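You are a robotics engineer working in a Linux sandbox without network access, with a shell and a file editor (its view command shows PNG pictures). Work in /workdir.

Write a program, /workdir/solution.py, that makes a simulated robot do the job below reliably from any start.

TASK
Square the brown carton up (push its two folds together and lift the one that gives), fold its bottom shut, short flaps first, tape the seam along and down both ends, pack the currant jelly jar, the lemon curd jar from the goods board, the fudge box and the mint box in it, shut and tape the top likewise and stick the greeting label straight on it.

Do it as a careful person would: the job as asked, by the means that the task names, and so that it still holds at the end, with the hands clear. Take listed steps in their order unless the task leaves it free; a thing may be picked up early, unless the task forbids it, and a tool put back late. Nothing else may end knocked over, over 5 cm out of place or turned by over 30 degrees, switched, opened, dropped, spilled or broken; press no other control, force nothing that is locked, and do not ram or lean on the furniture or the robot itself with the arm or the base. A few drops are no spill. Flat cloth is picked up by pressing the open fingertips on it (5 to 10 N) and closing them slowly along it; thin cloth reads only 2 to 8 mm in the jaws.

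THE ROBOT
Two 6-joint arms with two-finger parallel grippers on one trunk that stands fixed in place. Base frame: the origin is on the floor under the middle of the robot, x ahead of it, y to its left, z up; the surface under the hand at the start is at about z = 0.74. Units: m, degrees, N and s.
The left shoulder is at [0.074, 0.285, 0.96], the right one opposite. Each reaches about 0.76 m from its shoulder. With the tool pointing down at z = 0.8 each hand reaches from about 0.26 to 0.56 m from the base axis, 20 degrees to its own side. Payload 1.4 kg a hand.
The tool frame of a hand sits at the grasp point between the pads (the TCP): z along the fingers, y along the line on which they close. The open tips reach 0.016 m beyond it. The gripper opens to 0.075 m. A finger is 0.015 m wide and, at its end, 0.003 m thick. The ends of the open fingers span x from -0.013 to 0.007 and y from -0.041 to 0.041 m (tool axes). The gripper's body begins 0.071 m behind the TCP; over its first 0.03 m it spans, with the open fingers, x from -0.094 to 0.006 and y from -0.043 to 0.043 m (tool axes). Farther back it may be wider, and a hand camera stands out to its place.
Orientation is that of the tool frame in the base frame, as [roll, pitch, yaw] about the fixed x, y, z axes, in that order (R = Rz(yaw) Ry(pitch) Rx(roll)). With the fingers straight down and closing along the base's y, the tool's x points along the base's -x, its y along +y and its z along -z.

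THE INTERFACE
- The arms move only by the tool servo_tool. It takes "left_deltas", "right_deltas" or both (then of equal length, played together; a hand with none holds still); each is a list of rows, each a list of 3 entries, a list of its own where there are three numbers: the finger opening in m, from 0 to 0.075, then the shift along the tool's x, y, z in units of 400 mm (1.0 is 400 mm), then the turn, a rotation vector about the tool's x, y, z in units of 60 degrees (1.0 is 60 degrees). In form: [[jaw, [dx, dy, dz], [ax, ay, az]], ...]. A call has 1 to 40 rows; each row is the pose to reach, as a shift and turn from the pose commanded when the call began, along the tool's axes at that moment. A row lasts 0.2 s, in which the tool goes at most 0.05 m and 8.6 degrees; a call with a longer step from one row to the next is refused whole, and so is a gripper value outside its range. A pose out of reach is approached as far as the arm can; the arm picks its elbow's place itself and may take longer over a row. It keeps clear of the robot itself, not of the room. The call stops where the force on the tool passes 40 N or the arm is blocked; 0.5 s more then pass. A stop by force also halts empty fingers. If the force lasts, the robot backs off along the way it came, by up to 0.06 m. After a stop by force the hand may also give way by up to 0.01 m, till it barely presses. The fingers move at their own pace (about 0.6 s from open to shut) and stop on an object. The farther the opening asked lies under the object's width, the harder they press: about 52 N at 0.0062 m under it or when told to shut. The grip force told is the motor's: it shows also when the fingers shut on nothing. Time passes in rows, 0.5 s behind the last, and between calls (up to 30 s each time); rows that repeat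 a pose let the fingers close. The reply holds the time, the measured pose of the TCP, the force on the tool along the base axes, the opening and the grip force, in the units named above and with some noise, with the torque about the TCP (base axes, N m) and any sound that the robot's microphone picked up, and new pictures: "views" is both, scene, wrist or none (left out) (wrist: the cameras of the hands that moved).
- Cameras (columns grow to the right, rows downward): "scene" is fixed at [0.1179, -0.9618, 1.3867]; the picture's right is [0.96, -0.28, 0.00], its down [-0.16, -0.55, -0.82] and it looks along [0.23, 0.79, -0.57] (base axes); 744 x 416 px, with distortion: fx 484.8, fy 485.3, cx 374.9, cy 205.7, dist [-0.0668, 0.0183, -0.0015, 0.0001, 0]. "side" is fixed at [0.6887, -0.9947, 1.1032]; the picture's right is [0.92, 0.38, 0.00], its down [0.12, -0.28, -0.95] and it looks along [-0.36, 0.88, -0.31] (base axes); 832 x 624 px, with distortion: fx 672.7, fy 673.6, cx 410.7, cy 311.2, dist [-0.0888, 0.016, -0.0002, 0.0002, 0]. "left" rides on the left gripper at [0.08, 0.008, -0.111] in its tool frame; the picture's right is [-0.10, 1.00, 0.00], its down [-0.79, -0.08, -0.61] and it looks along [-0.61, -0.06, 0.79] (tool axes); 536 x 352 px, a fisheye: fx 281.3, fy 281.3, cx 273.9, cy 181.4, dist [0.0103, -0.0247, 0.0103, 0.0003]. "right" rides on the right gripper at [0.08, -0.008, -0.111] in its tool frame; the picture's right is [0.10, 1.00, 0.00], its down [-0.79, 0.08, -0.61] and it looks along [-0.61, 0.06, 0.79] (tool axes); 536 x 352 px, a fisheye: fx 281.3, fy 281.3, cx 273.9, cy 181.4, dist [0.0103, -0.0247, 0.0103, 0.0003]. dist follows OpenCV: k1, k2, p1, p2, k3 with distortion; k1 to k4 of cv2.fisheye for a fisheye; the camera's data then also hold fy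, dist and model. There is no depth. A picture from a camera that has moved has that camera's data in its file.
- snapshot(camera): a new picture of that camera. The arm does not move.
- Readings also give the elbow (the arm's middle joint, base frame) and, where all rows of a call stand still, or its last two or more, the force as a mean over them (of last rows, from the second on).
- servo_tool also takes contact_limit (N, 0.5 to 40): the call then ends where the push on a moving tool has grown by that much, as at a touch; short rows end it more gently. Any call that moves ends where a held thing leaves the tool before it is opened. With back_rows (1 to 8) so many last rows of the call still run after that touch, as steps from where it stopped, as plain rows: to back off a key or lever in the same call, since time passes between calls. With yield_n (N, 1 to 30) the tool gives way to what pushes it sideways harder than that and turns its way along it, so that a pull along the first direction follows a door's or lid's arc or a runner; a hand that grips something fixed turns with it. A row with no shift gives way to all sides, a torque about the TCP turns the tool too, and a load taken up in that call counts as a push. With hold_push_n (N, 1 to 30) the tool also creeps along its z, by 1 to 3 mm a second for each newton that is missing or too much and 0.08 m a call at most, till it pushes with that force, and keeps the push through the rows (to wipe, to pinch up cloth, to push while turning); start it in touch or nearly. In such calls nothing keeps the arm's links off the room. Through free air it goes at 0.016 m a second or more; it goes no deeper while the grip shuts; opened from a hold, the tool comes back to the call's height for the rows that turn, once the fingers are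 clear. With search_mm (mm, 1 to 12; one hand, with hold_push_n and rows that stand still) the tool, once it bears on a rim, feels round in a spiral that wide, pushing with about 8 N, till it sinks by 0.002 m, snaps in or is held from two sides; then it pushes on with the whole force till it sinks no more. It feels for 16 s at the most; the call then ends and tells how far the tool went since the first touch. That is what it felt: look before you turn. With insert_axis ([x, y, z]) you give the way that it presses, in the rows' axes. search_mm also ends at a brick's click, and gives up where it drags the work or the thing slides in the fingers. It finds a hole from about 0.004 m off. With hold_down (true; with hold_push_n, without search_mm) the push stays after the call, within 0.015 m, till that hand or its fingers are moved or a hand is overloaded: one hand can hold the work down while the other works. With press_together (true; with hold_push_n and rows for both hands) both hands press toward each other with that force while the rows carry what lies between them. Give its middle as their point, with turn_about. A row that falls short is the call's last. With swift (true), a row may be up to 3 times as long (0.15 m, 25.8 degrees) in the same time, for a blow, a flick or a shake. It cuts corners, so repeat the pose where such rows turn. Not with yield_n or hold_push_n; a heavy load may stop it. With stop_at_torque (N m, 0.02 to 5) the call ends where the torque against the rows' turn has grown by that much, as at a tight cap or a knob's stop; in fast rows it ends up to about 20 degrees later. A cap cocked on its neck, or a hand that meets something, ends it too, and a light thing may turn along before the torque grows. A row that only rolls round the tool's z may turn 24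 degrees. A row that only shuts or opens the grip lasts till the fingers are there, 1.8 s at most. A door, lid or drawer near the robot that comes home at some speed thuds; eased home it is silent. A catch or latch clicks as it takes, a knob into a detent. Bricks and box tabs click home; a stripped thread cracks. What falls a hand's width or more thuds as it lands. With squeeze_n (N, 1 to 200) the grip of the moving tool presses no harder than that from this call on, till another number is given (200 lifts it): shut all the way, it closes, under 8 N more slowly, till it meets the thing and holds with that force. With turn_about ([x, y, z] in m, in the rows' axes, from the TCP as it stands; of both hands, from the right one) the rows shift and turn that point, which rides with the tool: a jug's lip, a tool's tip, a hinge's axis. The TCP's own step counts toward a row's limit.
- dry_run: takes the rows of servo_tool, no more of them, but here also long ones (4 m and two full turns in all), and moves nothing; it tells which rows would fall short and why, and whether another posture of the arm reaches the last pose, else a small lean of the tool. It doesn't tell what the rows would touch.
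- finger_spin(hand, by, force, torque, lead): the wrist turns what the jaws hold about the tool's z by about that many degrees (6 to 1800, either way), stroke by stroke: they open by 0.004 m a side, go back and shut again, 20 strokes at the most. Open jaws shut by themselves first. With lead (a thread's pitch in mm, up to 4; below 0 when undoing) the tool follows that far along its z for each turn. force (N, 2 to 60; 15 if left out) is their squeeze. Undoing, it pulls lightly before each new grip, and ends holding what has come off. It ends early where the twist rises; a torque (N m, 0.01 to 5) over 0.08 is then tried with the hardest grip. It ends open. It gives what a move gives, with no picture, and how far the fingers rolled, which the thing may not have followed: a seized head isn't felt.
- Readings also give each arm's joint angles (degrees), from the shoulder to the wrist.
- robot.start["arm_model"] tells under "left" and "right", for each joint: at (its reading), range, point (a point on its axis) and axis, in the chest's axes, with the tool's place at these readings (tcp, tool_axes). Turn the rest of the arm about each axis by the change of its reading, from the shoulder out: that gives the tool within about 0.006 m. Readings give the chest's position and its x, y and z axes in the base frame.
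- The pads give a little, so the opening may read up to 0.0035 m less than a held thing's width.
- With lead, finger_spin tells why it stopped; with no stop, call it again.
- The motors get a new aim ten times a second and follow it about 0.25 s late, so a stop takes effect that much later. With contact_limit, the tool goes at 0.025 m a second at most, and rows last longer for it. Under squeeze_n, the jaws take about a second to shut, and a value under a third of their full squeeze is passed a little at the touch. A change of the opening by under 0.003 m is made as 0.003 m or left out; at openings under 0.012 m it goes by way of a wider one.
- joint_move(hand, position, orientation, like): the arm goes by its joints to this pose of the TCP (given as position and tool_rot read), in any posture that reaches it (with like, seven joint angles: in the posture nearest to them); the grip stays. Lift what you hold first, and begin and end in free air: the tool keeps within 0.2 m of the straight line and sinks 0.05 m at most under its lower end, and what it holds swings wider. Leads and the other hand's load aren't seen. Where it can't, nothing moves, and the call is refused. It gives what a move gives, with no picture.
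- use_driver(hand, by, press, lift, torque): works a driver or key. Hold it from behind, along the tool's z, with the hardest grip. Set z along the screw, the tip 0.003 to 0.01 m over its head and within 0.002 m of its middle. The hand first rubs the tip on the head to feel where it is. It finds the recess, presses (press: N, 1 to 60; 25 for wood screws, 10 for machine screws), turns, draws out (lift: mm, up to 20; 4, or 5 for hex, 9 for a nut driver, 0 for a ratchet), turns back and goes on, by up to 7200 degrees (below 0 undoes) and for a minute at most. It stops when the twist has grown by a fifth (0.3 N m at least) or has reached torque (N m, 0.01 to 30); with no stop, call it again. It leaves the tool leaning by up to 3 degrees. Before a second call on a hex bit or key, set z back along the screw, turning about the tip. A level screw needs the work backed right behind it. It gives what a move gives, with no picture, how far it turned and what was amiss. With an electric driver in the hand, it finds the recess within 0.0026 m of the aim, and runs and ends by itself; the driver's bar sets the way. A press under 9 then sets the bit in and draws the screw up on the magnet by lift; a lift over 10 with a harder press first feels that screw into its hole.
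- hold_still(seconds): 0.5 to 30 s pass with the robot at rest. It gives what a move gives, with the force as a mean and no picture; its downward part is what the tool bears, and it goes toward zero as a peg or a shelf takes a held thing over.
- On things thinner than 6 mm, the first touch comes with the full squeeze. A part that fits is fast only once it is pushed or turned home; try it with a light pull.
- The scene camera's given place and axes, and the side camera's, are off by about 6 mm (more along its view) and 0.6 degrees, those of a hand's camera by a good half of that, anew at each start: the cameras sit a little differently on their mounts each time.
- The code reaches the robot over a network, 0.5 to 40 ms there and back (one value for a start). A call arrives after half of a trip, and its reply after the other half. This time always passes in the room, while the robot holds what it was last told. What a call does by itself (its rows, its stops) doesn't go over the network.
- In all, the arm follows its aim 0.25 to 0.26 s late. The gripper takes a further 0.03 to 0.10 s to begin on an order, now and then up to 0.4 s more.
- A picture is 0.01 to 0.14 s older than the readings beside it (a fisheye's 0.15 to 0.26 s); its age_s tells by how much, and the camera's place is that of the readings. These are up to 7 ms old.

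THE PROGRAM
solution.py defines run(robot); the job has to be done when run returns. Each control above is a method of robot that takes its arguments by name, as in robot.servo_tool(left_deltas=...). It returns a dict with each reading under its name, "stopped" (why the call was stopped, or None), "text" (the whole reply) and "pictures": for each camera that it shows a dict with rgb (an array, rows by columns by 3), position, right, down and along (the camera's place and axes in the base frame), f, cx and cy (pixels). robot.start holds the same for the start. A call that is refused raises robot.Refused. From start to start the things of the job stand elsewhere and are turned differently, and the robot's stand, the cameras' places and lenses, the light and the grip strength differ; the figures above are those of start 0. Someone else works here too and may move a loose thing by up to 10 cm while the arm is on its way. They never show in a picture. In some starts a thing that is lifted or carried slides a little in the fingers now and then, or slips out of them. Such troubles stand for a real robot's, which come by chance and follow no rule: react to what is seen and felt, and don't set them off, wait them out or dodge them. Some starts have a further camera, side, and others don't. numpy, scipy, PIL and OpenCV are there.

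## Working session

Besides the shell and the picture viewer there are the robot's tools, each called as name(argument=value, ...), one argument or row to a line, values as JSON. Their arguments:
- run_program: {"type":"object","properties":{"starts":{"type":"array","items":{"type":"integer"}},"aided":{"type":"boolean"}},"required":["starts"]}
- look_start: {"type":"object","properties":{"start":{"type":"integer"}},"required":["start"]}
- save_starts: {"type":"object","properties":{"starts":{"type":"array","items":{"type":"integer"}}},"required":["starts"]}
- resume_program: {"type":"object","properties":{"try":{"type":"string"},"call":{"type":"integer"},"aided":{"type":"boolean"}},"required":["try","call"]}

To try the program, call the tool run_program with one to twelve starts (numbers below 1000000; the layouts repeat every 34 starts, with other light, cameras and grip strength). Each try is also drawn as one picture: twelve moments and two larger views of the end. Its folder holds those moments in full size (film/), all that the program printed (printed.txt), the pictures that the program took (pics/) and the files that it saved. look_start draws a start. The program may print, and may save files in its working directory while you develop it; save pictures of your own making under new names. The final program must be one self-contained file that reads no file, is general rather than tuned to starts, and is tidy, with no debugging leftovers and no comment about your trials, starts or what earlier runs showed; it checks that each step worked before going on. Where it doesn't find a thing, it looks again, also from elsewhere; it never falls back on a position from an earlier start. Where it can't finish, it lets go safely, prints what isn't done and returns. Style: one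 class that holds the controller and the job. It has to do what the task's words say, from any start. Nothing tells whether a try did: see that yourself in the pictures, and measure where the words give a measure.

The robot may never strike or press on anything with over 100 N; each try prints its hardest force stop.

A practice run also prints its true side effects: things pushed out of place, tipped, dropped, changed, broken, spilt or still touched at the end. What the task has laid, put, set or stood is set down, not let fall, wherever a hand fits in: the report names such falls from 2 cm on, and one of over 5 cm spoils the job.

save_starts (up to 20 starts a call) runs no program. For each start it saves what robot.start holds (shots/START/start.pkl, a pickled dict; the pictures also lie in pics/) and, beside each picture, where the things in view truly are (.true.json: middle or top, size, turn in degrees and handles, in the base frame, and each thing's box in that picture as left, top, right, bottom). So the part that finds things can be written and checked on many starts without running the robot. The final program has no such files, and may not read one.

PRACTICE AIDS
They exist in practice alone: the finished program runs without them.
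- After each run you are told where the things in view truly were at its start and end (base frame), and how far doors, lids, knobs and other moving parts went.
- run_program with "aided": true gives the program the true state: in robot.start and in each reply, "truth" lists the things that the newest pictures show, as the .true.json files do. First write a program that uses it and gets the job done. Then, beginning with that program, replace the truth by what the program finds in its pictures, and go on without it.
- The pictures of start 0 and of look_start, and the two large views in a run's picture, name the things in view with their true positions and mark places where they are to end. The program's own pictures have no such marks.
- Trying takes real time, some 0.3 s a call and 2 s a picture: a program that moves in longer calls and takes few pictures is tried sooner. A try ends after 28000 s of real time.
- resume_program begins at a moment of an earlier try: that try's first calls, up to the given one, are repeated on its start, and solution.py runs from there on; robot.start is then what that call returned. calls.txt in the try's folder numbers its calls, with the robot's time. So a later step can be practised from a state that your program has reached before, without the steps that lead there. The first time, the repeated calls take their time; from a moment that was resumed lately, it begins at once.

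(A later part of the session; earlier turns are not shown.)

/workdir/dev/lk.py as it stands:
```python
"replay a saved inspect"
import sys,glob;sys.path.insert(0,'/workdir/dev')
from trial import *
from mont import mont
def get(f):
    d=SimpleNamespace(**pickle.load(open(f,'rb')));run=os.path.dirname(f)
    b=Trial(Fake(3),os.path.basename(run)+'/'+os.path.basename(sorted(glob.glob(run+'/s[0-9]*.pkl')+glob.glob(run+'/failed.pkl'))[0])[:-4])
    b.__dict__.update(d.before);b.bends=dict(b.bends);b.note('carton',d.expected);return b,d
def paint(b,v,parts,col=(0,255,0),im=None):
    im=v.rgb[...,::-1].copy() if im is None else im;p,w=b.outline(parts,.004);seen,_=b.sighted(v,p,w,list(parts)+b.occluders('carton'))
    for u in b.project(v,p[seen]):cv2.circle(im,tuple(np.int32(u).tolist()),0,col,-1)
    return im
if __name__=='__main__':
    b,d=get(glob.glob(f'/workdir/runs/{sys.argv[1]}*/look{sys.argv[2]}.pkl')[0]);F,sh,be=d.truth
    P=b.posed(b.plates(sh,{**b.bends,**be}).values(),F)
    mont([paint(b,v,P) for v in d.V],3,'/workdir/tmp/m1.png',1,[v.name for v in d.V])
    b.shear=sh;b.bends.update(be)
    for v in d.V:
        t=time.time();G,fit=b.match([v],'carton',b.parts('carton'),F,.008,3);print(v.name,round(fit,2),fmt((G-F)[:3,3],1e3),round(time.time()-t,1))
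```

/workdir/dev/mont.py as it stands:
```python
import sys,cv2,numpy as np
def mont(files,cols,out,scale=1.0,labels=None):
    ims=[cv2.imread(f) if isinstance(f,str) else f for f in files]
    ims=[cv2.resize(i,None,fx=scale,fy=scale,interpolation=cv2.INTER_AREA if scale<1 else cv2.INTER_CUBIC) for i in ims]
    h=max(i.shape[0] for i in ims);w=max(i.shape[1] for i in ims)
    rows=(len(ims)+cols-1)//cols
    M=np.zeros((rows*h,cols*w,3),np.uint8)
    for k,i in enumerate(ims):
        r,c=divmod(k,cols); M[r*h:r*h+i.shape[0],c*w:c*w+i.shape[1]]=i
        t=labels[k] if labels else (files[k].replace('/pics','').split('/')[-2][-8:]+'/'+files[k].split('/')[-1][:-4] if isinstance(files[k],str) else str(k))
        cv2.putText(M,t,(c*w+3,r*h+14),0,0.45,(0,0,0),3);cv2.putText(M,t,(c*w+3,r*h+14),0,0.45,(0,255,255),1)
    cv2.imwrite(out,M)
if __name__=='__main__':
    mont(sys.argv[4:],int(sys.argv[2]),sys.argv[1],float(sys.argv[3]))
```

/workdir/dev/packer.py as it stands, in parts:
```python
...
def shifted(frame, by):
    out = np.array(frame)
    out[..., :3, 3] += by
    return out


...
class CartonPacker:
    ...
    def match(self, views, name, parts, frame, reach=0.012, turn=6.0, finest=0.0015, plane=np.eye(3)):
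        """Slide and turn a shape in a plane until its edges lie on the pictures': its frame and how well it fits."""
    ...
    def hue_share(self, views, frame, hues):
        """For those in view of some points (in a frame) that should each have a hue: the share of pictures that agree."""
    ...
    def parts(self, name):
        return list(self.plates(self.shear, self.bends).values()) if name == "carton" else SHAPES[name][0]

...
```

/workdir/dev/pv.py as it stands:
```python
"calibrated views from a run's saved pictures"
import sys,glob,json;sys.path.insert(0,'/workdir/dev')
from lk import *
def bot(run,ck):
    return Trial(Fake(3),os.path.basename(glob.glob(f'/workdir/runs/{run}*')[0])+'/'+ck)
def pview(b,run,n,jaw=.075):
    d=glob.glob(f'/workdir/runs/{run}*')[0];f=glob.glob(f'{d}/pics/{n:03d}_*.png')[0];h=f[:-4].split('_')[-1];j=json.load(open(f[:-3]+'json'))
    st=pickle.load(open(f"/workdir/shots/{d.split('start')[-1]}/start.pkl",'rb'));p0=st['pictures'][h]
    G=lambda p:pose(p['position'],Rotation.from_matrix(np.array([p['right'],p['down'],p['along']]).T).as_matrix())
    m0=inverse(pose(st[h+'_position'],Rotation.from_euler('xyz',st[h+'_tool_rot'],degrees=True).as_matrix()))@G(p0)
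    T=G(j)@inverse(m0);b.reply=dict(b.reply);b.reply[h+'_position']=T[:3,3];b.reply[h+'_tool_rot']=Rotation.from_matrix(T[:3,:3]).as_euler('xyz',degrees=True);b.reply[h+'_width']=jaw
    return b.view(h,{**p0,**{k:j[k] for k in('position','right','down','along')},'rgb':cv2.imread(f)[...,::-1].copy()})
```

View /workdir/runs/080_start27/film.png

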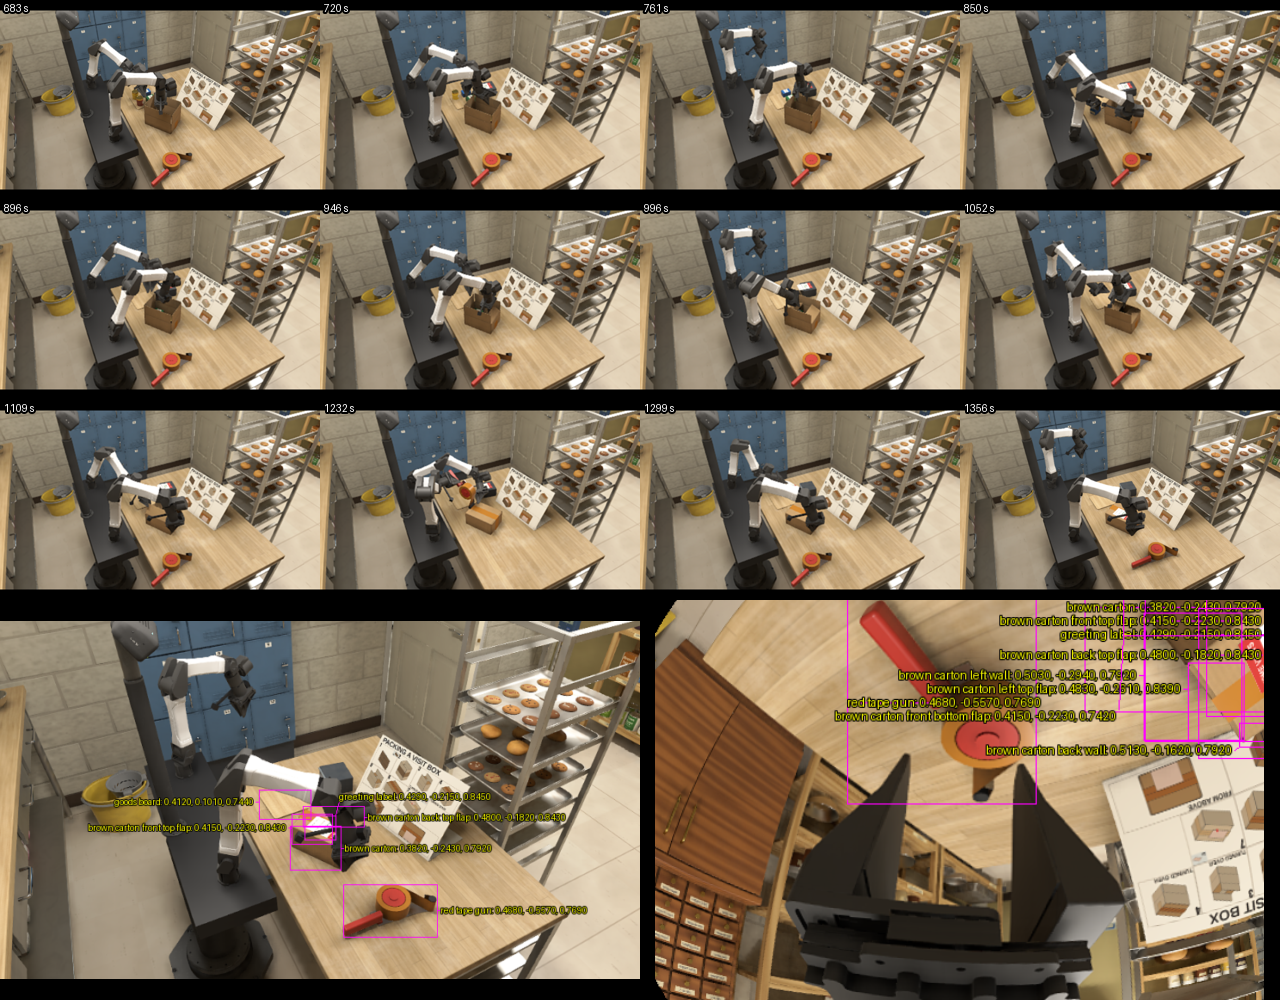

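```bash
cd /workdir
grep -v "lookout\|rest:" runs/080_start27/log.txt | sed -n '1,400p' | cut -c1-140 | awk 'NR>72' ; ls runs/080_start27/pics | grep png | tr '\n' ' '; cat tmp/o1.txt | sed 's/^\([0-9]*\) \([^|]*|\)\{5\}/\1/'
```

```text
[392] 915s take_flap:1483 r[483 -293 895] e[0 -1 -1] o2/0 r0 w2.8 
[393] 916s crease:1598 r[497 -284 839] e[2 -1 -1] o24/4 r0 w2.6 
[394] 919s crease:1599 r[495 -283 839] e[0 0 -1] o41/8 r1 w2.8 
[395] 920s crease:1604 r[454 -253 863] e[-2 2 -9] o27/6 r2 w30.1 
[396] 924s crease:1605 r[453 -253 828] e[1 -3 0] o26/4 r1 w29.6 
[398] 942s crease:1608 r[450 -251 870] e[-1 -3 -1] o9/1 r1 w29.8 
[402] 948s inspect(2) [435 -195 793] 126 err [-5 -0 0] [0 0 0] shear 2/1 fit 0.59 tl65/64
[404] 961s take_flap:1477 r[358 -119 928] e[0 1 -2] o3/1 r0 w30.0 
[407] 966s take_flap:1479 r[372 -109 896] e[0 0 0] o5/1 r0 w30.0 
[408] 968s take_flap:1483 r[372 -109 896] e[-0 0 0] o4/1 r0 w2.6 
[409] 969s crease:1598 r[373 -107 841] e[1 2 1] o49/9 r1 w2.6 
[410] 972s crease:1599 r[374 -110 840] e[2 -1 -0] o33/7 r1 w2.6 
[411] 974s crease:1604 r[402 -147 866] e[2 -2 -6] o22/5 r2 w30.0 
[412] 979s crease:1605 r[393 -150 808] e[-7 -6 -6] o34/6 r2 w29.5 
[414] 996s crease:1608 r[405 -153 872] e[-0 -1 1] o6/1 r0 w29.6 
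[418] 1003s inspect(2) [434 -195 793] 126 err [-7 0 1] [0 -0 -0] shear 2/1 fit 0.78 tl65/64 tr84/78
[419] 1007s fold_long:1651 r[420 -209 886] e[0 0 1] o6/1 r0 w75.0 
[420] 1009s fold_long:1653 r[416 -206 834] e[-2 0 -0] o13/2 r1 w75.0 
[421] 1014s take_flap:1477 l[463 -101 939] e[2 1 4] o8/0 r0 w30.0 
[424] 1019s take_flap:1479 l[460 -102 892] e[-1 -0 3] o8/0 r0 w30.0 
[425] 1021s take_flap:1483 l[460 -102 891] e[-1 -0 2] o7/0 r0 w2.8 
[426] 1022s fold_long:1665 l[458 -100 847] e[-1 -1 3] o53/9 r0 w2.6 
[427] 1025s fold_long:1666 l[456 -102 846] e[-3 -3 2] o54/9 r2 w2.8 
[428] 1026s fold_long:1668 r[391 -227 937] e[0 0 -2] o6/1 r0 w75.0 
[429] 1028s fold_long:1670 l[456 -102 844] e[-3 -3 0] o44/8 r3 w2.8 
[431] 1046s fold_long:1672 l[458 -102 844] e[-2 -3 0] o4/0 r1 w2.6 
[432] 1047s leave:1501 l[434 -123 874] e[-1 -1 -1] o3/0 r1 w24.6 
[433] 1048s leave:1502 l[408 -140 906] e[-1 -0 -2] o5/1 r0 w24.6 
[437] 1054s inspect(2) [436 -195 793] 125 err [-6 1 1] [0 0 -1] shear 2/1 fit 0.69 tl84/85 tr84/87 tb42/42
[439] 1062s take_flap:1477 l[320 -163 938] e[2 -2 3] o10/1 r0 w30.0 
[441] 1065s take_flap:1479 l[325 -171 899] e[-1 0 -0] o6/0 r0 w30.0 
[442] 1066s take_flap:1483 l[325 -171 899] e[-1 0 -0] o6/0 r0 w2.6 
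[443] 1068s fold_long:1665 l[339 -193 845] e[-1 -1 1] o51/9 r0 w2.6 
[444] 1070s fold_long:1666 l[340 -191 845] e[-0 1 0] o44/7 r1 w2.6 
[445] 1072s fold_long:1670 l[374 -191 892] e[34 1 48] o82/17 r13 w5.8 
[447] 1089s fold_long:1672 l[346 -193 846] e[6 -1 2] o7/3 r3 w2.6 
[448] 1091s leave:1501 l[361 -148 881] e[2 0 -1] o4/1 r1 w24.7 
[449] 1092s leave:1502 l[352 -113 892] e[1 -0 -3] o4/0 r0 w24.6 
[453] 1098s inspect(2) [440 -204 793] 121 err [-7 -1 0] [-0 0 -0] shear 2/1 fit 0.58 tl84/85 tr84/87 tf28/28 tb42/43
[455] 1107s take_flap:1477 l[341 -126 904] e[0 -1 -0] o2/0 r0 w30.0 
[456] 1108s take_flap:1479 l[354 -160 893] e[1 -0 0] o3/1 r0 w30.0 
[457] 1110s take_flap:1483 l[354 -160 893] e[0 -1 0] o3/1 r0 w2.6 
[458] 1111s fold_long:1665 l[345 -195 846] e[1 -1 1] o47/9 r0 w2.6 
[459] 1113s fold_long:1666 l[346 -194 845] e[2 0 0] o39/7 r1 w2.6 
[460] 1115s fold_long:1670 l[347 -194 844] e[2 0 -0] o33/6 r1 w2.6 
[462] 1132s fold_long:1672 l[346 -194 844] e[2 1 0] o4/1 r1 w2.6 
[463] 1134s leave:1501 l[369 -151 881] e[3 1 -1] o5/1 r1 w24.6 
[464] 1135s leave:1502 l[356 -117 887] e[0 -0 -4] o6/1 r1 w24.6 
[468] 1142s inspect(2) [441 -204 793] 121 err [-6 -1 1] [0 -0 -0] shear 2/1 fit 0.58 tl84/87 tr84/87 tf45/44 tb42/42
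[468] 1142s real 640 cpu 32 CK s10
[470] 1155s reach_for:1151 r[238 -604 812] e[-1 2 -1] o4/1 r0 w49.7 
[474] 1160s grasp:1491 r[252 -600 757] e[1 1 3] o6/1 r0 w49.7 
[476] 1164s grasp:1493 r[251 -600 756] e[1 0 1] o0/0 r0 w21.8 
[477] 1166s take_gun:1729 r[251 -599 794] e[0 2 -0] o24/4 r1 w21.8 
[478] 1170s tack:1804 l[405 -144 928] e[-0 -0 2] o4/1 r0 w74.9 
[479] 1172s tack:1806 l[404 -142 872] e[-1 1 6] o60/9 r1 w75.0 
[480] 1174s tack:1808 l[405 -146 852] e[0 -2 4] o87/14 r1 w26.6 
[481] 1181s tack:1813 r[489 -286 873] e[-3 1 -1] o39/9 r1 w21.8 
[483] 1184s tack:1814 r[493 -287 860] e[1 -0 1] o36/9 r0 w21.8 
   [484] None ['heard: rip']
[484] 1186s tack:1814 l[405 -146 851] e[0 -2 4] o87/14 r1 w26.6 r[487 -287 853] e[-4 -0 -5] o8/1 r1 w21.8 rip 
[485] 1187s tack:1815 l[405 -147 851] e[-1 -3 3] o87/14 r1 w26.6 r[488 -286 853] e[-4 1 -5] o26/6 r1 w21.8 
   [486] None ['heard: rip, rip, rip']
[486] 1192s tack:1816 r[436 -202 853] e[-5 2 -5] o24/5 r1 w21.8 rip rip rip 
[487] 1193s tack:1817 l[405 -147 851] e[-0 -3 3] o87/15 r1 w26.6 r[438 -202 855] e[-3 1 -4] o47/10 r1 w21.8 
   [488] None ['heard: snap']
[488] 1195s tack:1818 r[497 -289 950] e[4 -0 1] o40/8 r1 w21.8 snap 
[489] 1196s tack:1819 l[404 -145 850] e[-1 -1 -7] o12/1 r1 w26.6 
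[490] 1198s tack:1820 l[404 -144 902] e[-1 -0 -4] o10/1 r1 w26.6 
[491] 1199s lay_tape:1830 r[510 -319 801] e[-2 1 1] o34/9 r1 w21.8 
[492] 1203s lay_tape:1831 l[443 -108 865] e[0 1 -0] o5/1 r0 w0.0 
[493] 1204s lay_tape:1832 l[443 -109 848] e[0 0 2] o7/1 r0 w0.0 
[494] 1205s lay_tape:1833 l[442 -110 847] e[-1 -0 1] o63/9 r0 w0.0 
[495] 1207s lay_tape:1834 r[507 -308 802] e[2 -1 2] o39/9 r0 w21.8 
   [496] None ['heard: rip']
[496] 1208s lay_tape:1834 l[440 -111 847] e[-3 -2 2] o56/8 r1 w0.0 r[501 -304 798] e[-3 4 -1] o36/9 r1 w21.8 rip 
   [497] None ['heard: rip, rip']
[497] 1211s lay_tape:1837 r[499 -305 829] e[-5 3 -6] o40/9 r1 w21.8 rip rip 
[498] 1212s lay_tape:1839 l[442 -110 847] e[-1 -1 1] o63/10 r1 w0.0 r[502 -306 833] e[-3 2 -2] o48/10 r1 w21.8 
[499] 1215s lay_tape:1840 r[491 -284 871] e[1 1 0] o40/9 r0 w21.8 
[500] 1216s lay_tape:1841 r[493 -284 863] e[2 1 5] o34/8 r1 w21.8 
   [501] None ['heard: rip']
[501] 1218s lay_tape:1841 l[442 -110 847] e[-1 -1 1] o63/10 r1 w0.0 r[487 -284 853] e[-3 1 -6] o6/1 r1 w21.8 rip 
[502] 1219s lay_tape:1842 l[441 -111 847] e[-2 -2 2] o63/9 r1 w0.0 r[487 -282 853] e[-3 3 -5] o25/5 r1 w21.8 
   [503] None ['heard: rip, rip, rip, rip']
   [504] None ['heard: rip, rip, rip, rip, rip']
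[504] 1232s lay_tape:1843 r[387 -114 852] e[-3 5 -7] o8/3 r1 w21.8 rip rip rip rip rip rip rip rip rip 
[505] 1234s lay_tape:1844 l[442 -110 847] e[-1 -0 1] o63/10 r1 w0.0 r[390 -120 857] e[0 -1 -2] o29/5 r0 w21.8 
   [506] None ['the left forearm leant on something, up to 4 N']
[506] 1236s lay_tape:1845 r[371 -91 836] e[-1 -3 1] o14/2 r1 w21.8 
[508] 1240s lay_tape:1846 r[378 -99 836] e[1 -1 2] o20/3 r1 w21.8 
   [509] None ['heard: rip']
[509] 1242s lay_tape:1846 l[442 -109 847] e[-0 0 1] o71/12 r1 w0.0 r[379 -102 835] e[2 -4 1] o34/12 r1 w21.8 rip 
   [510] None ['heard: rip']
[510] 1244s lay_tape:1849 r[379 -101 801] e[1 -3 2] o35/13 r1 w21.8 rip 
   [511] None ['heard: rip']
[511] 1245s lay_tape:1849 r[380 -102 797] e[2 -3 3] o35/13 r1 w21.8 rip 
   [512] None ['heard: snap']
[512] 1248s lay_tape:1853 r[377 -103 798] e[-1 -5 -1] o39/11 r2 w21.8 snap 
[513] 1250s lay_tape:1856 l[442 -110 847] e[-1 -1 1] o63/10 r1 w0.0 r[376 -102 797] e[-1 -3 -2] o26/5 r0 w21.8 
[514] 1252s lay_tape:1857 r[366 -77 886] e[1 -0 0] o32/5 r0 w21.8 
[515] 1253s lay_tape:1858 l[443 -108 847] e[-0 1 2] o7/1 r1 w0.0 
[516] 1254s lay_tape:1859 l[441 -108 864] e[-1 1 -7] o14/2 r2 w0.0 
[519] 1268s put_down:1738 r[440 -567 799] e[0 -1 0] o16/4 r0 w21.8 
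[520] 1270s put_down:1740 r[440 -566 773] e[-0 0 2] o14/4 r0 w21.8 
[521] 1271s put_down:1742 r[441 -567 771] e[1 -0 2] o11/2 r0 w21.8 
[522] 1273s leave:1501 r[251 -600 755] e[0 1 1] o5/1 r0 w49.8 
[523] 1274s leave:1502 r[238 -604 811] e[-1 2 -2] o8/1 r1 w49.8 
[527] 1282s inspect(2) [441 -203 793] 121 err [-6 0 1] [0 -0 -0] shear 2/1 fit 0.45 tl90/90 tr90/90 tf90/90 tb90/90
[527] 1282s real 871 cpu 37 CK s11
[529] 1289s reach_for:1151 l[520 117 837] e[-1 -0 -1] o5/1 r0 w30.0 
[531] 1292s stick_label:2080 l[565 111 816] e[1 1 2] o5/1 r0 w30.0 
[533] 1295s stick_label:2082 l[568 109 827] e[5 -1 12] o13/2 r2 w0.2 
[534] 1297s stick_label:2083 l[533 115 823] e[-0 1 -2] o5/0 r0 w0.2 
[535] 1299s stick_label:2084 l[464 125 874] e[-0 1 -0] o2/1 r0 w0.2 
[536] 1303s stick_label:2088 l[424 -212 936] e[3 1 1] o6/1 r0 w0.2 
[538] 1309s stick_label:2090 l[403 -181 859] e[0 1 4] o10/1 r0 w0.2 
[539] 1311s stick_label:2096 r[441 -246 871] e[-0 -1 1] o3/1 r0 w0.0 
[540] 1313s stick_label:2098 r[441 -244 847] e[1 1 1] o7/1 r0 w0.0 
[541] 1315s stick_label:2098 r[442 -243 845] e[2 1 -0] o19/1 r1 w0.0 
[542] 1316s stick_label:2100 l[401 -178 853] e[-2 3 -9] o10/1 r1 w14.2 
[543] 1318s stick_label:2101 l[389 -158 877] e[-0 1 -5] o6/1 r1 w14.2 
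[544] 1320s stick_label:2102 l[372 -129 917] e[1 -0 -1] o4/0 r0 w14.2 
[546] 1325s stick_label:2105 r[424 -219 855] e[-1 0 -2] o4/1 r0 w0.0 
[547] 1326s stick_label:2107 r[425 -219 846] e[-0 1 1] o5/1 r0 w0.0 
[548] 1327s stick_label:2107 r[427 -218 845] e[1 1 -1] o17/1 r1 w0.0 
[549] 1329s stick_label:2105 r[410 -194 856] e[0 -1 -2] o4/1 r0 w0.0 
[550] 1330s stick_label:2107 r[411 -193 847] e[1 0 2] o6/1 r0 w0.0 
[551] 1331s stick_label:2107 r[411 -193 845] e[1 1 -1] o16/1 r1 w0.0 
[552] 1333s stick_label:2105 r[398 -175 856] e[-0 -0 -2] o4/1 r0 w0.0 
[553] 1334s stick_label:2107 r[399 -174 848] e[0 0 2] o7/1 r0 w0.0 
[554] 1335s stick_label:2107 r[400 -174 845] e[2 1 -1] o16/1 r0 w0.0 
[555] 1337s stick_label:2108 r[398 -175 884] e[-1 -1 -2] o7/1 r1 w0.0 
[555] 1337s real 932 cpu 38 CK s12
[556] 1341s reach_for:1151 r[224 -611 806] e[1 1 -0] o4/1 r0 w49.8 
[558] 1343s grasp:1491 r[259 -595 758] e[-0 2 1] o6/1 r0 w49.8 
[559] 1344s grasp:1493 r[259 -596 758] e[-0 0 1] o6/1 r0 w21.8 
[560] 1346s take_gun:1729 r[260 -596 796] e[1 1 -1] o22/4 r1 w21.8 
[561] 1348s put_down:1738 r[427 -574 790] e[0 0 4] o25/5 r0 w21.8 
[562] 1350s put_down:1740 r[429 -574 762] e[2 -0 3] o23/5 r1 w21.8 
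[563] 1351s put_down:1742 r[425 -575 758] e[-2 -1 1] o12/2 r0 w21.8 
[564] 1352s leave:1501 r[425 -574 756] e[-2 0 -1] o5/0 r1 w49.8 
[565] 1354s leave:1502 r[392 -575 802] e[-1 -0 -4] o5/0 r0 w49.8 
[565] 1354s real 946 cpu 38 CK s13
[567] 1356s real 948 cpu 38 CK s14
322_right.png 326_right.png 331_right.png 339_right.png 342_left.png 344_right.png 349_right.png 355_right.png 364_right.png 366_left.png 368_right.png 371_left.png 382_right.png 388_right.png 398_right.png 400_left.png 402_right.png 405_left.png 417_right.png 422_right.png 430_right.png 433_left.png 435_right.png 450_left.png 452_right.png 467_left.png 469_right.png 487_left.png 489_right.png 503_left.png 505_right.png 519_left.png 521_right.png 526_right.png 580_left.png 582_right.png 585_left.png 613_right.png 3 pinc7 pinc10 pinc10 | packL8 packR8 slot4 slot4 | packR4 slot4 slot4 | packL8 packR8 slot5 slot5 | packL8 packR8 slot4 slot4 | creaR12 creaR0 hold8 long-3 long12 | gunR12 shut11 stea12 | labeL6 | gunR12 | | 967s/29s
18 pinc10 pinc10 pinc9 | packR8 slot4 slot4 | packL8 packR8 slot4 slot4 | packL8 packR8 slot5 slot5 | packL8 packR8 slot2 slot2 | creaR12 creaR0 hold8 long-7 long12 | gunR11 shut11 stea12 | labeL6 | gunR12 | | 994s/38s
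7 pinc10 pinc10 pinc9 | packR3 slot3 slot3 | packL8 packR8 slot4 slot4 | packL5 packR5 slot5 slot5 | packL7 packR7 slot3 slot3 | creaR12 creaR0 hold8 long-7 long12 | gunR12 shut11 stea12 | labeL6 | gunR12 | | 956s/32s
9 pinc-2 pinc7 pinc10 pinc10 pinc10 | packR8 slot4 slot4 | packR8 slot4 slot4 | packR5 slot5 slot5 | pinc4 packR8 slot4 slot4 | creaR12 creaR0 hold8 long5 long12 | gunR12 shut11 stea10 | labeL6 | gunR12 | | 960s/24s
11 pinc3 pinc8 pinc10 pinc10 pinc10 | packR3 slot4 slot4 | packL8 packR8 slot4 slot4 | packL8 packR8 slot5 slot5 | packL8 packR8 slot4 slot4 | creaR12 creaR0 hold8 long5 long12 | gunR12 shut11 stea10 | labeL6 | gunR12 | | 1016s/40s
13 pinc9 pinc10 pinc10 | packR8 slot4 slot4 | packL8 packR8 slot4 slot4 | packR8 slot5 slot5 | packR8 slot4 slot4 | creaR12 creaR0 hold8 long-6 long12 | gunR12 shut11 stea12 | labeL6 | gunR12 | | 957s/41s
```

```bash
cd /workdir; P=runs/080_start27/pics; python3 dev/mont.py tmp/m1.png 3 0.95 $P/331_right.png $P/339_right.png $P/355_right.png $P/364_right.png $P/388_right.png $P/398_right.png $P/430_right.png $P/580_left.png $P/582_right.png
```

```text
(no output)
```

View /workdir/tmp/m1.png

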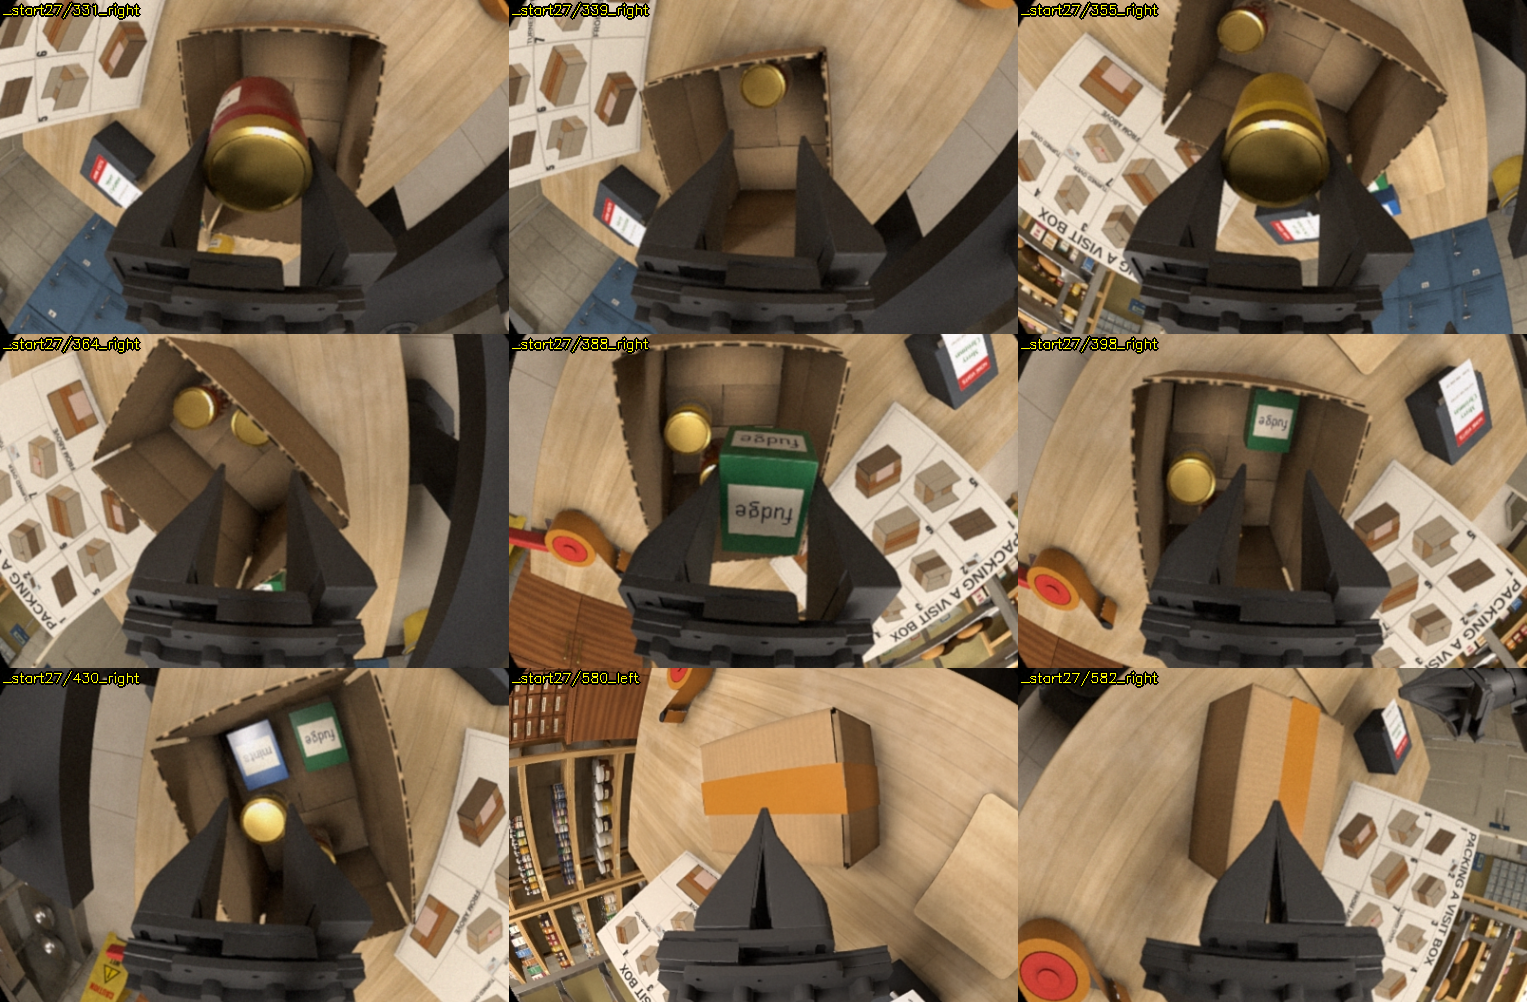

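```bash
cd /workdir; cat src/70_square.py src/30_cam.py; grep -n "def \|raise" src/40_cal.py; sed -n 1,32p src/40_cal.py
```

```text
    # ------------------------------------------------------------------ squaring up

    def ground(self, frame):
        """A frame on the table at a lying carton's left fold: x toward its right fold, y toward its top."""
        fold = place(frame, self.wall("front", self.shear)[0][:3, 3] - LENGTH / 2 * EX)
        return pose(np.r_[fold[:2], TABLE], spin(2, heading(frame[:3, 0])))

    @staticmethod
    def fold_arc(ground, angles):
        """Where a fingertip meets the right fold as the right wall is raised."""
        angles = np.asarray(angles, float)
        return place(ground, [LENGTH, -0.106, 0] + WIDTH * spin(1, -angles)[..., 0]) + 0.001 * UP

    def room(self, points, but=("carton",)):
        """Least distance of points [..., point] from the things on the table."""
        others = [box for name, box in self.obstacles.items() if not name.startswith(but + ("table",))]
        return np.min([self.distance(points, box).min(-1) for box in others], 0)

    def plan_squaring(self, frame):
        """The left fingertip pins the strip of the front flap that sticks out, the right one swings the fold up."""
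        ground = self.ground(frame)
        along, lean, tilt, roll = options([0.12, 0.1, 0.08], [36, 41], np.arange(-49, 22, 7), [0, 180])
        axes = spin(1, tilt) @ spin(0, lean) @ DOWN @ spin(2, roll)
        corner = np.c_[np.where(axes[:, 2, 0] < 0, 0.006, -0.005), 0.003 * np.sign(axes[:, 1, 1]), TIP + 0 * lean]
        pins = pose(np.outer(along, EX), axes) @ pose(-corner)
        steps = np.stack([ground @ shifted(pins, [0, y, 0.007]) for y in (-0.143, -0.123)], 1)
        swept = block(ground @ pose([0.13, 0.008, 0.08]), [0.46, 0.25, 0.16])
        cost = 0.03 * (0.12 - along) + 0.00003 * np.abs(tilt) + 0.0003 * (lean - 36)
        pin, pin_worth = self.choose("left", steps, cost, 0.008, jaw=0, skip=FINGERTIPS, ignore=["carton"],
                                     other=False, extra=[swept])
        lean, tilt, roll = options([8, 16, 24], np.arange(-50, 51, 10), [90, -90])
        axes = ground[:3, :3] @ spin(0, tilt) @ spin(1, lean) @ DOWN @ spin(2, roll)
        arc = self.fold_arc(ground, [2, 2, 45, 90, 133]) + np.outer([0.015, 0, 0, 0, 0], ground[:3, 0])
        swing, swing_worth = self.stance("right", arc, axes, 0.00002 * np.abs(tilt) + 0.0001 * np.abs(lean - 16), 0.008,
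                                         ignore=["carton"], other=self.solve("left", steps[pin, 1])[0])
        return SimpleNamespace(pin=pins[pin], corner=corner[pin], swing=swing, worth=min(pin_worth, swing_worth))

    def squaring_place(self):
        """The nearest place for the flat carton at which it can be squared and then picked up."""
        frame = self.at["carton"]
        x, y, yaw = options(np.arange(-0.1, 0.17, 0.02), np.arange(-0.12, 0.13, 0.02), np.arange(-135, -74, 7.5))
        turn = wrap(yaw - heading(frame[:3, 0]))
        effort = np.r_[0, 0.03 + np.hypot(x, y) + 0.0015 * np.abs(turn)]
        moves, turn = np.vstack([0 * UP, np.c_[x, y, 0 * x]]), np.r_[0, turn]
        rim = lattice(np.linspace(-0.18, 0.18, 11), [0], np.linspace(-0.128, 0.128, 9))
        overbent = lattice([1 / 3, 2 / 3, 1], np.linspace(-0.12, 0.12, 7)) @ [[-0.1, -0.11, 0], [0, 0, 1]] - 0.18 * EX
        way = [pose(frame[:3, 3] + t * moves, spin(2, t * turn) @ frame[:3, :3]) for t in (0.25, 0.5, 0.75, 1)]
        frames, first = way[-1], min(self.room(place(frame, rim)), 0.015)
        slack = np.min([self.room(place(part, rim)) - first for part in way]
                       + [self.room(place(frames, overbent)) - 0.012, frames[:, 0, 3] - self.edge - 0.12], 0)
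        rated = []
        for k in np.argsort(effort - 10 * np.minimum(slack, 0))[:150]:
            worth = min(slack[k] + 0.006, self.plan_squaring(frames[k]).worth)
            if worth > 0:
                tube, shear, self.shear = self.sheared(frames[k], SPRUNG), self.shear, SPRUNG
                worth = min(worth, self.plan_carry(tube, self.work_places("bottom")).worth)
                self.shear = shear
            if worth > 0.004:
                return frames[k]
            rated.append((worth - 0.01 * effort[k], k))
        return frames[max(rated)[1]]

    def drag(self, target):
        """Slide the flat carton toward a frame under two pressing fingertips, turning it by 45 degrees at most."""
        frame = self.at["carton"]
        share = 45 / max(45, abs(wrap(heading(target[:3, 0]) - heading(frame[:3, 0]))))
        frames = [blend(frame, target, t) for t in np.linspace(0, share, 4)]
        spots = lattice(np.arange(-0.15, 0.16, 0.03), [-0.004], np.arange(-0.09, 0.1, 0.03))
        ways = np.stack([place(f, spots) for f in frames], 1)
        strain = {h: (np.abs(np.linalg.norm((ways - self.base[h])[..., :2], axis=-1) - 0.42).max(1) ** 2
                      + np.maximum(0.33 - ways[..., 0].min(1), 0)) for h in HANDS}
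        apart = (ways[:, None, :, 1] - ways[None, :, :, 1]).min(-1)
        chosen = np.argmin(strain["left"][:, None] + strain["right"] + np.maximum(0.17 - apart, 0))
        ways, tools, other = dict(zip(HANDS, ways[list(divmod(chosen, len(spots)))])), {}, False
        for hand in HANDS:
            axes, _ = self.stance(hand, ways[hand], cost=0.02 * STANCES[:, 2, 2], ignore=["carton"], other=other)
            tools[hand] = tip_at(ways[hand], axes)
            other = self.solve(hand, tools[hand])[0]
        self.make_way("left", tools["left"])
        for hand in HANDS:
            self.go(hand, shifted(tools[hand][0], 0.015 * UP), 0)
        self.line(*(tools[h][0] for h in HANDS), speed=0.02)
        self.lean(left=-7 * UP, right=-7 * UP)
        push = {h: [2.5 * unit(ways[h][k + 1] - ways[h][k] + 1e-9) - 7 * UP for k in (0, 1, 2, 2)] for h in HANDS}
        self.line(*(tools[h][1:] for h in HANDS), speed=0.04, push=push)
        self.lean(left=0 * UP, right=0 * UP)
        self.line(*(shifted(self.aimed(h), 0.04 * UP) for h in HANDS))
        self.inspect(frames[-1])

    def pin_and_swing(self, lift):
        """Open the lying carton past square, so that its creases set; give up where it slips or does not give."""
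        frame = self.at["carton"]
        plan, ground, start = self.plan_squaring(frame), self.ground(frame), 90 - self.shear
        right, top = ground[:3, 0], ground[:3, 1]

        def pin(y, z):
            return ground @ shifted(plan.pin, [0, y, z + lift])

        def fold(angles, away=0.0):
            return tip_at(self.fold_arc(ground, angles) + away * unit(2 * right + UP), plan.swing)

        self.make_way("right", fold(start))
        self.go("right", shifted(fold(start, 0.025), 0.03 * UP), 0)
        self.go("left", pin(-0.143, 0.022), 0)
        self.line(left=pin(-0.14, 0.007), speed=0.03)
        self.settle("left", within=0.001)
        self.line(left=pin(-0.118, 0.008), speed=0.02, hold=1)
        self.bearing["left"] = plan.corner
        self.line(left=pin(-0.118, 0.005 - lift), speed=0.02, push={"left": -3 * UP})
        self.lean(left=-12 * UP)
        seen, fit = self.size_up([self.snap(h) for h in HANDS], shifted(frame, 0.003 * top), 0.01)
        if fit > SURE:
            frame, ground = seen, self.ground(seen)
        self.line(right=shifted(fold(start), 0.012 * right), speed=0.04)
        self.settle("right")
        self.line(right=fold(start), speed=0.02)
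        reached = start
        for angle in [start] + [a for a in (10, 20, 35, 55, 75, 95, 115, 133) if a > start + 4]:
            out, onward = (ground[:3, :3] @ spin(1, -angle)).T[[0, 2]]
            force = np.interp(angle, [0, 90, 110], [-7, -3, 0]) * out + np.interp(angle, [2, 20, 90], [0, 4, 3]) * onward
            went = self.line([self.aimed("left")], [fold(angle)], speed=0.06, hold=3 if angle == start else 1,
                             push={"right": force, "left": -12 * UP - (force @ right) * right})
            if not went or np.linalg.norm(self.miss("right")) > 0.03 or self.miss("right") @ out < -0.013:
                break
            reached = angle
        back = np.linspace(reached, max(reached - 48, start), 4)[1:]
        self.line(right=fold(back), speed=0.08, push={"right": [0 * UP] * 3})
        self.line(right=fold(back[-1], 0.04))
        self.lean(left=0 * UP)
        self.line(left=shifted(self.aimed("left"), 0.02 * UP - 0.015 * top), speed=0.05)
        self.bearing["left"] = TIP * UP
        shear = min(self.shear, 148 - reached)
        frame, self.shear = self.sheared(frame, shear), shear
        self.inspect(frame, slack=21)

    def square(self):
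        for lift in (0, -0.002, 0.002, -0.004, 0.004, 0):
            for stroke in range(5 if self.shear > 80 else 0):
                target = self.squaring_place()
                if np.abs(target - self.at["carton"]).max() < 0.001:
                    break
                self.drag(target)
            self.pin_and_swing(lift)
            if self.shear < 28:
                return
        raise Unfinished("the carton does not open")
    # ------------------------------------------------------------------ cameras

    def view(self, name, picture):
        """A picture with its lens and its true pose as far as that is known."""
        axes = np.array([picture["right"], picture["down"], picture["along"]]).T
        given = pose(picture["position"], Rotation.from_matrix(axes).as_matrix())
        view = SimpleNamespace(
            name=name, rgb=picture["rgb"], mask=None, fields={}, fisheye=picture.get("model") == "fisheye",
            focal=np.array([picture["f"], picture.get("fy", picture["f"])]),
            centre=np.array([picture["cx"], picture["cy"]]), lens=np.array(picture.get("dist", [0] * 5), float),
            read={h: self.joints(h) - self.offset[h] for h in HANDS}, jaw={h: self.width(h) for h in HANDS})
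        if name in HANDS:
            self.mount.setdefault(name, inverse(self.read_pose(name)) @ given)
        else:
            self.fixed.setdefault(name, given)
        return self.located(view)

    def located(self, view):
        name = view.name
        if name in HANDS:
            view.frame = self.forward(name, view.read[name] + self.offset[name]) @ self.mount[name]
        else:
            view.frame = self.fixed[name]
        return view

    def snap(self, name):
        return self.view(name, self.robot.snapshot(camera=name)["pictures"][name])

    @staticmethod
    def project(view, points):
        """Pixels of base-frame points."""
        p = (np.asarray(points, float) - view.frame[:3, 3]) @ view.frame[:3, :3]
        k = view.lens
        if view.fisheye:
            r = np.hypot(p[..., 0], p[..., 1]) + 1e-12
            t = np.minimum(np.arctan2(r, p[..., 2]), 1.5)
            xy = p[..., :2] * (t * np.polyval([k[3], k[2], k[1], k[0], 1], t * t) / r)[..., None]
        else:
            x, y = np.moveaxis(p[..., :2] / np.maximum(p[..., 2:], 1e-3), -1, 0)
            r2 = np.minimum(x * x + y * y, 2)
            gain = np.polyval([k[4], k[1], k[0], 1], r2)
            xy = np.stack([x * gain + 2 * k[2] * x * y + k[3] * (r2 + 2 * x * x),
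                           y * gain + k[2] * (r2 + 2 * y * y) + 2 * k[3] * x * y], -1)
        return xy * view.focal + view.centre

    @staticmethod
    def rays(view, pixels):
        """Base-frame directions of pixels."""
        matrix = np.array([[view.focal[0], 0, view.centre[0]], [0, view.focal[1], view.centre[1]], [0, 0, 1]])
        undistort = cv2.fisheye.undistortPoints if view.fisheye else cv2.undistortPoints
        xy = undistort(np.asarray(pixels, float).reshape(-1, 1, 2), matrix, view.lens).reshape(-1, 2)
        return unit(np.c_[xy, np.ones(len(xy))]) @ view.frame[:3, :3].T

    def on_level(self, view, pixels, z):
        """Where the rays of pixels meet the level z."""
        rays = self.rays(view, pixels)
        return view.frame[:3, 3] + rays * ((z - view.frame[2, 3]) / np.minimum(rays[:, 2], -1e-3))[:, None]

    def unhidden(self, view):
        """Mask of the pixels that show neither the robot's arms nor the lens's dark corners."""
        mask = np.ones(view.rgb.shape[:2], np.uint8)
        for hand in HANDS:
            load, self.load[hand] = self.load[hand], None
            centres, radii = self.arm_balls(hand, view.read[hand] + self.offset[hand], view.jaw[hand])
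            self.load[hand] = load
            away = centres - view.frame[:3, 3]
            far = np.linalg.norm(away, axis=1)
            seen = (away @ view.frame[:3, 2] > 0.25 * far) & (far > 0.075)
            grow = 0.004 if hand == view.name else 0.012
            for (u, v), r in zip(self.project(view, centres[seen]), (1.25 * radii[seen] + grow) / far[seen]):
                cv2.circle(mask, (int(u), int(v)), int(r * view.focal[0]), 0, -1)
        if view.fisheye:
            v, u = np.indices(mask.shape)
            mask[np.hypot(u - view.centre[0], v - view.centre[1]) > 1.03 * view.focal[0]] = 0
        return mask

    def resample(self, view, points, image=None):
        """The picture's values at a grid of base-frame points, and where these are in plain view."""
        if view.mask is None:
            view.mask = self.unhidden(view)
        uv = self.project(view, points).astype(np.float32)
        ahead = (points - view.frame[:3, 3]) @ view.frame[:3, 2] > 0.01
        values = cv2.remap(view.rgb if image is None else image, uv[..., 0], uv[..., 1], cv2.INTER_LINEAR,
                           borderMode=cv2.BORDER_REPLICATE)
        return values, (cv2.remap(view.mask, uv[..., 0], uv[..., 1], cv2.INTER_NEAREST) > 0) & ahead

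    @staticmethod
    def grid(frame, x_range, y_range, step):
        """Points of a frame's xy plane; rows run along its x, columns along its y."""
        x, y = np.meshgrid(np.arange(*x_range, step), np.arange(*y_range, step), indexing="ij")
        return place(frame, np.stack([x, y, 0 * x], -1))

3:    def survey(self):
11:                raise Unfinished("an arm was stopped while looking round")
15:    def features(self, view):
37:    def matches(self, views):
58:    def crossing(origins, rays, track):
73:    def on_table(points, sure):
77:            raise Unfinished("the table's grain is not seen")
85:    def bundle(self, frames, owner, local, track, scale, level):
117:    def calibrate(self, views):
126:        def adopt(x):
    # ------------------------------------------------------------------ calibration

    def survey(self):
        """Pictures of the table from both hands in many postures."""
        views = [self.view(name, picture) for name, picture in self.reply["pictures"].items()]
        unseen = [block(pose([0.6, 0, TABLE]), [0.9, 2, 0.21]), block(pose([0.8, 0, 0.9]), [0.4, 2, 0.3])]
        for hand in HANDS[::-1]:
            self.go(hand, self.forward(hand, np.radians(SURVEY[hand][0])), 0, extra=unseen)
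        for postures in zip(*SURVEY.values()):
            if not self.sweep({h: [self.goal[h], np.radians(q)] for h, q in zip(HANDS, postures)}, hold=3):
                raise Unfinished("an arm was stopped while looking round")
            views += [self.snap(hand) for hand in HANDS]
        return views

    def features(self, view):
        """Corner features of a picture as taken and as flattened onto the table: (rays, descriptors) each."""
        grey = cv2.cvtColor(view.rgb, cv2.COLOR_RGB2GRAY)
        sift, step = cv2.SIFT_create(1500, contrastThreshold=0.02), 0.0015
        points = self.grid(pose(TABLE * UP), (0.15, 1.0), (-0.8, 0.5), step)
        flat, seen = self.resample(view, points, grey)
        seen &= unit(points - view.frame[:3, 3])[..., 2] < -0.45
        flat = np.log(flat.astype(np.float32) + 15)
        flat = cv2.GaussianBlur(flat, (0, 0), 0.8) - cv2.GaussianBlur(flat, (0, 0), 8)
        flat = np.clip(128 + 45 * flat / (np.sqrt(cv2.GaussianBlur(flat * flat, (0, 0), 12)) + 0.01), 0, 255)
        found = []
        for image, mask in ((grey, view.mask), (flat.astype(np.uint8), seen.astype(np.uint8))):
            keys, descriptors = sift.detectAndCompute(image, cv2.erode(mask, np.ones((7, 7))))
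            if len(keys) < 3:
                found.append(None)
                continue
            uv = np.array([key.pt for key in keys]) - 0.25
            rays = self.rays(view, uv) if image is grey else unit(
```

```bash
cd /workdir; cat > tmp/t1.py <<'E'
import sys;sys.path.insert(0,'/workdir/dev')
from pv import *
for ck0,ck,n,p1,p2 in zip((('078','s5'),('080','s6'),('080','s7'),('080','s8')),('s6','s7','s8','s9'),GOODS,(331,355,388,422),(339,364,398,430)):
    b=bot(*ck0);v=pview(b,'080',p1,.053);C=b.at['carton']
    for d in(0,.02,.05):
        F,fit=b.match([v],'carton',b.parts('carton'),shifted(C,[d,d,0]),.012,6);print(n,d,'carton',round(fit,2),(F-C)[:2,3])
    b=bot('080',ck);v=pview(b,'080',p2,.04);A=b.at[n]
    for d in(0,.03):
        F,fit=b.match([v],n,b.parts(n),shifted(A,[0,d,0]),.015,15*(not n.endswith('jar')));print('   item',round(fit,2),(F-A)[:2,3],b.hue_share([v],F,SHAPES[n][1]))
E
OMP_NUM_THREADS=1 python3 tmp/t1.py
```

```text
currant jelly jar 0 carton 0.3 [0.0017 0.0005]
currant jelly jar 0.02 carton 0.15 [0.021  0.0143]
currant jelly jar 0.05 carton 0.1 [0.0644 0.0463]
   item 0.76 [-0.0008 -0.0025] [np.float64(0.0)]
   item 0.16 [-0.0214  0.0439] [np.float64(0.0)]
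lemon curd jar 0 carton 0.33 [ 0.0006 -0.001 ]
lemon curd jar 0.02 carton 0.12 [0.0159 0.0112]
lemon curd jar 0.05 carton 0.08 [0.0349 0.0431]
   item 0.77 [-0.0031  0.0039] [np.float64(0.0)]
   item 0.63 [-0.0023  0.0056] [np.float64(0.0)]
fudge box 0 carton 0.29 [-0.0003  0.    ]
fudge box 0.02 carton 0.14 [0.0212 0.0148]
fudge box 0.05 carton 0.18 [0.064  0.0403]
   item 0.9 [0.001  0.0023] [np.float64(0.6666666666666666), np.float64(0.6666666666666666)]
   item 0.31 [-0.0099  0.014 ] [np.float64(0.0), np.float64(0.0)]
mint box 0 carton 0.19 [-0.0056  0.0085]
mint box 0.02 carton 0.09 [0.0299 0.0332]
mint box 0.05 carton 0.11 [0.0451 0.0473]
   item 0.99 [0.0065 0.0025] [np.float64(0.0), np.float64(0.6666666666666666)]
   item 0.72 [-0.0038  0.0173] [np.float64(0.0), np.float64(0.0)]
```

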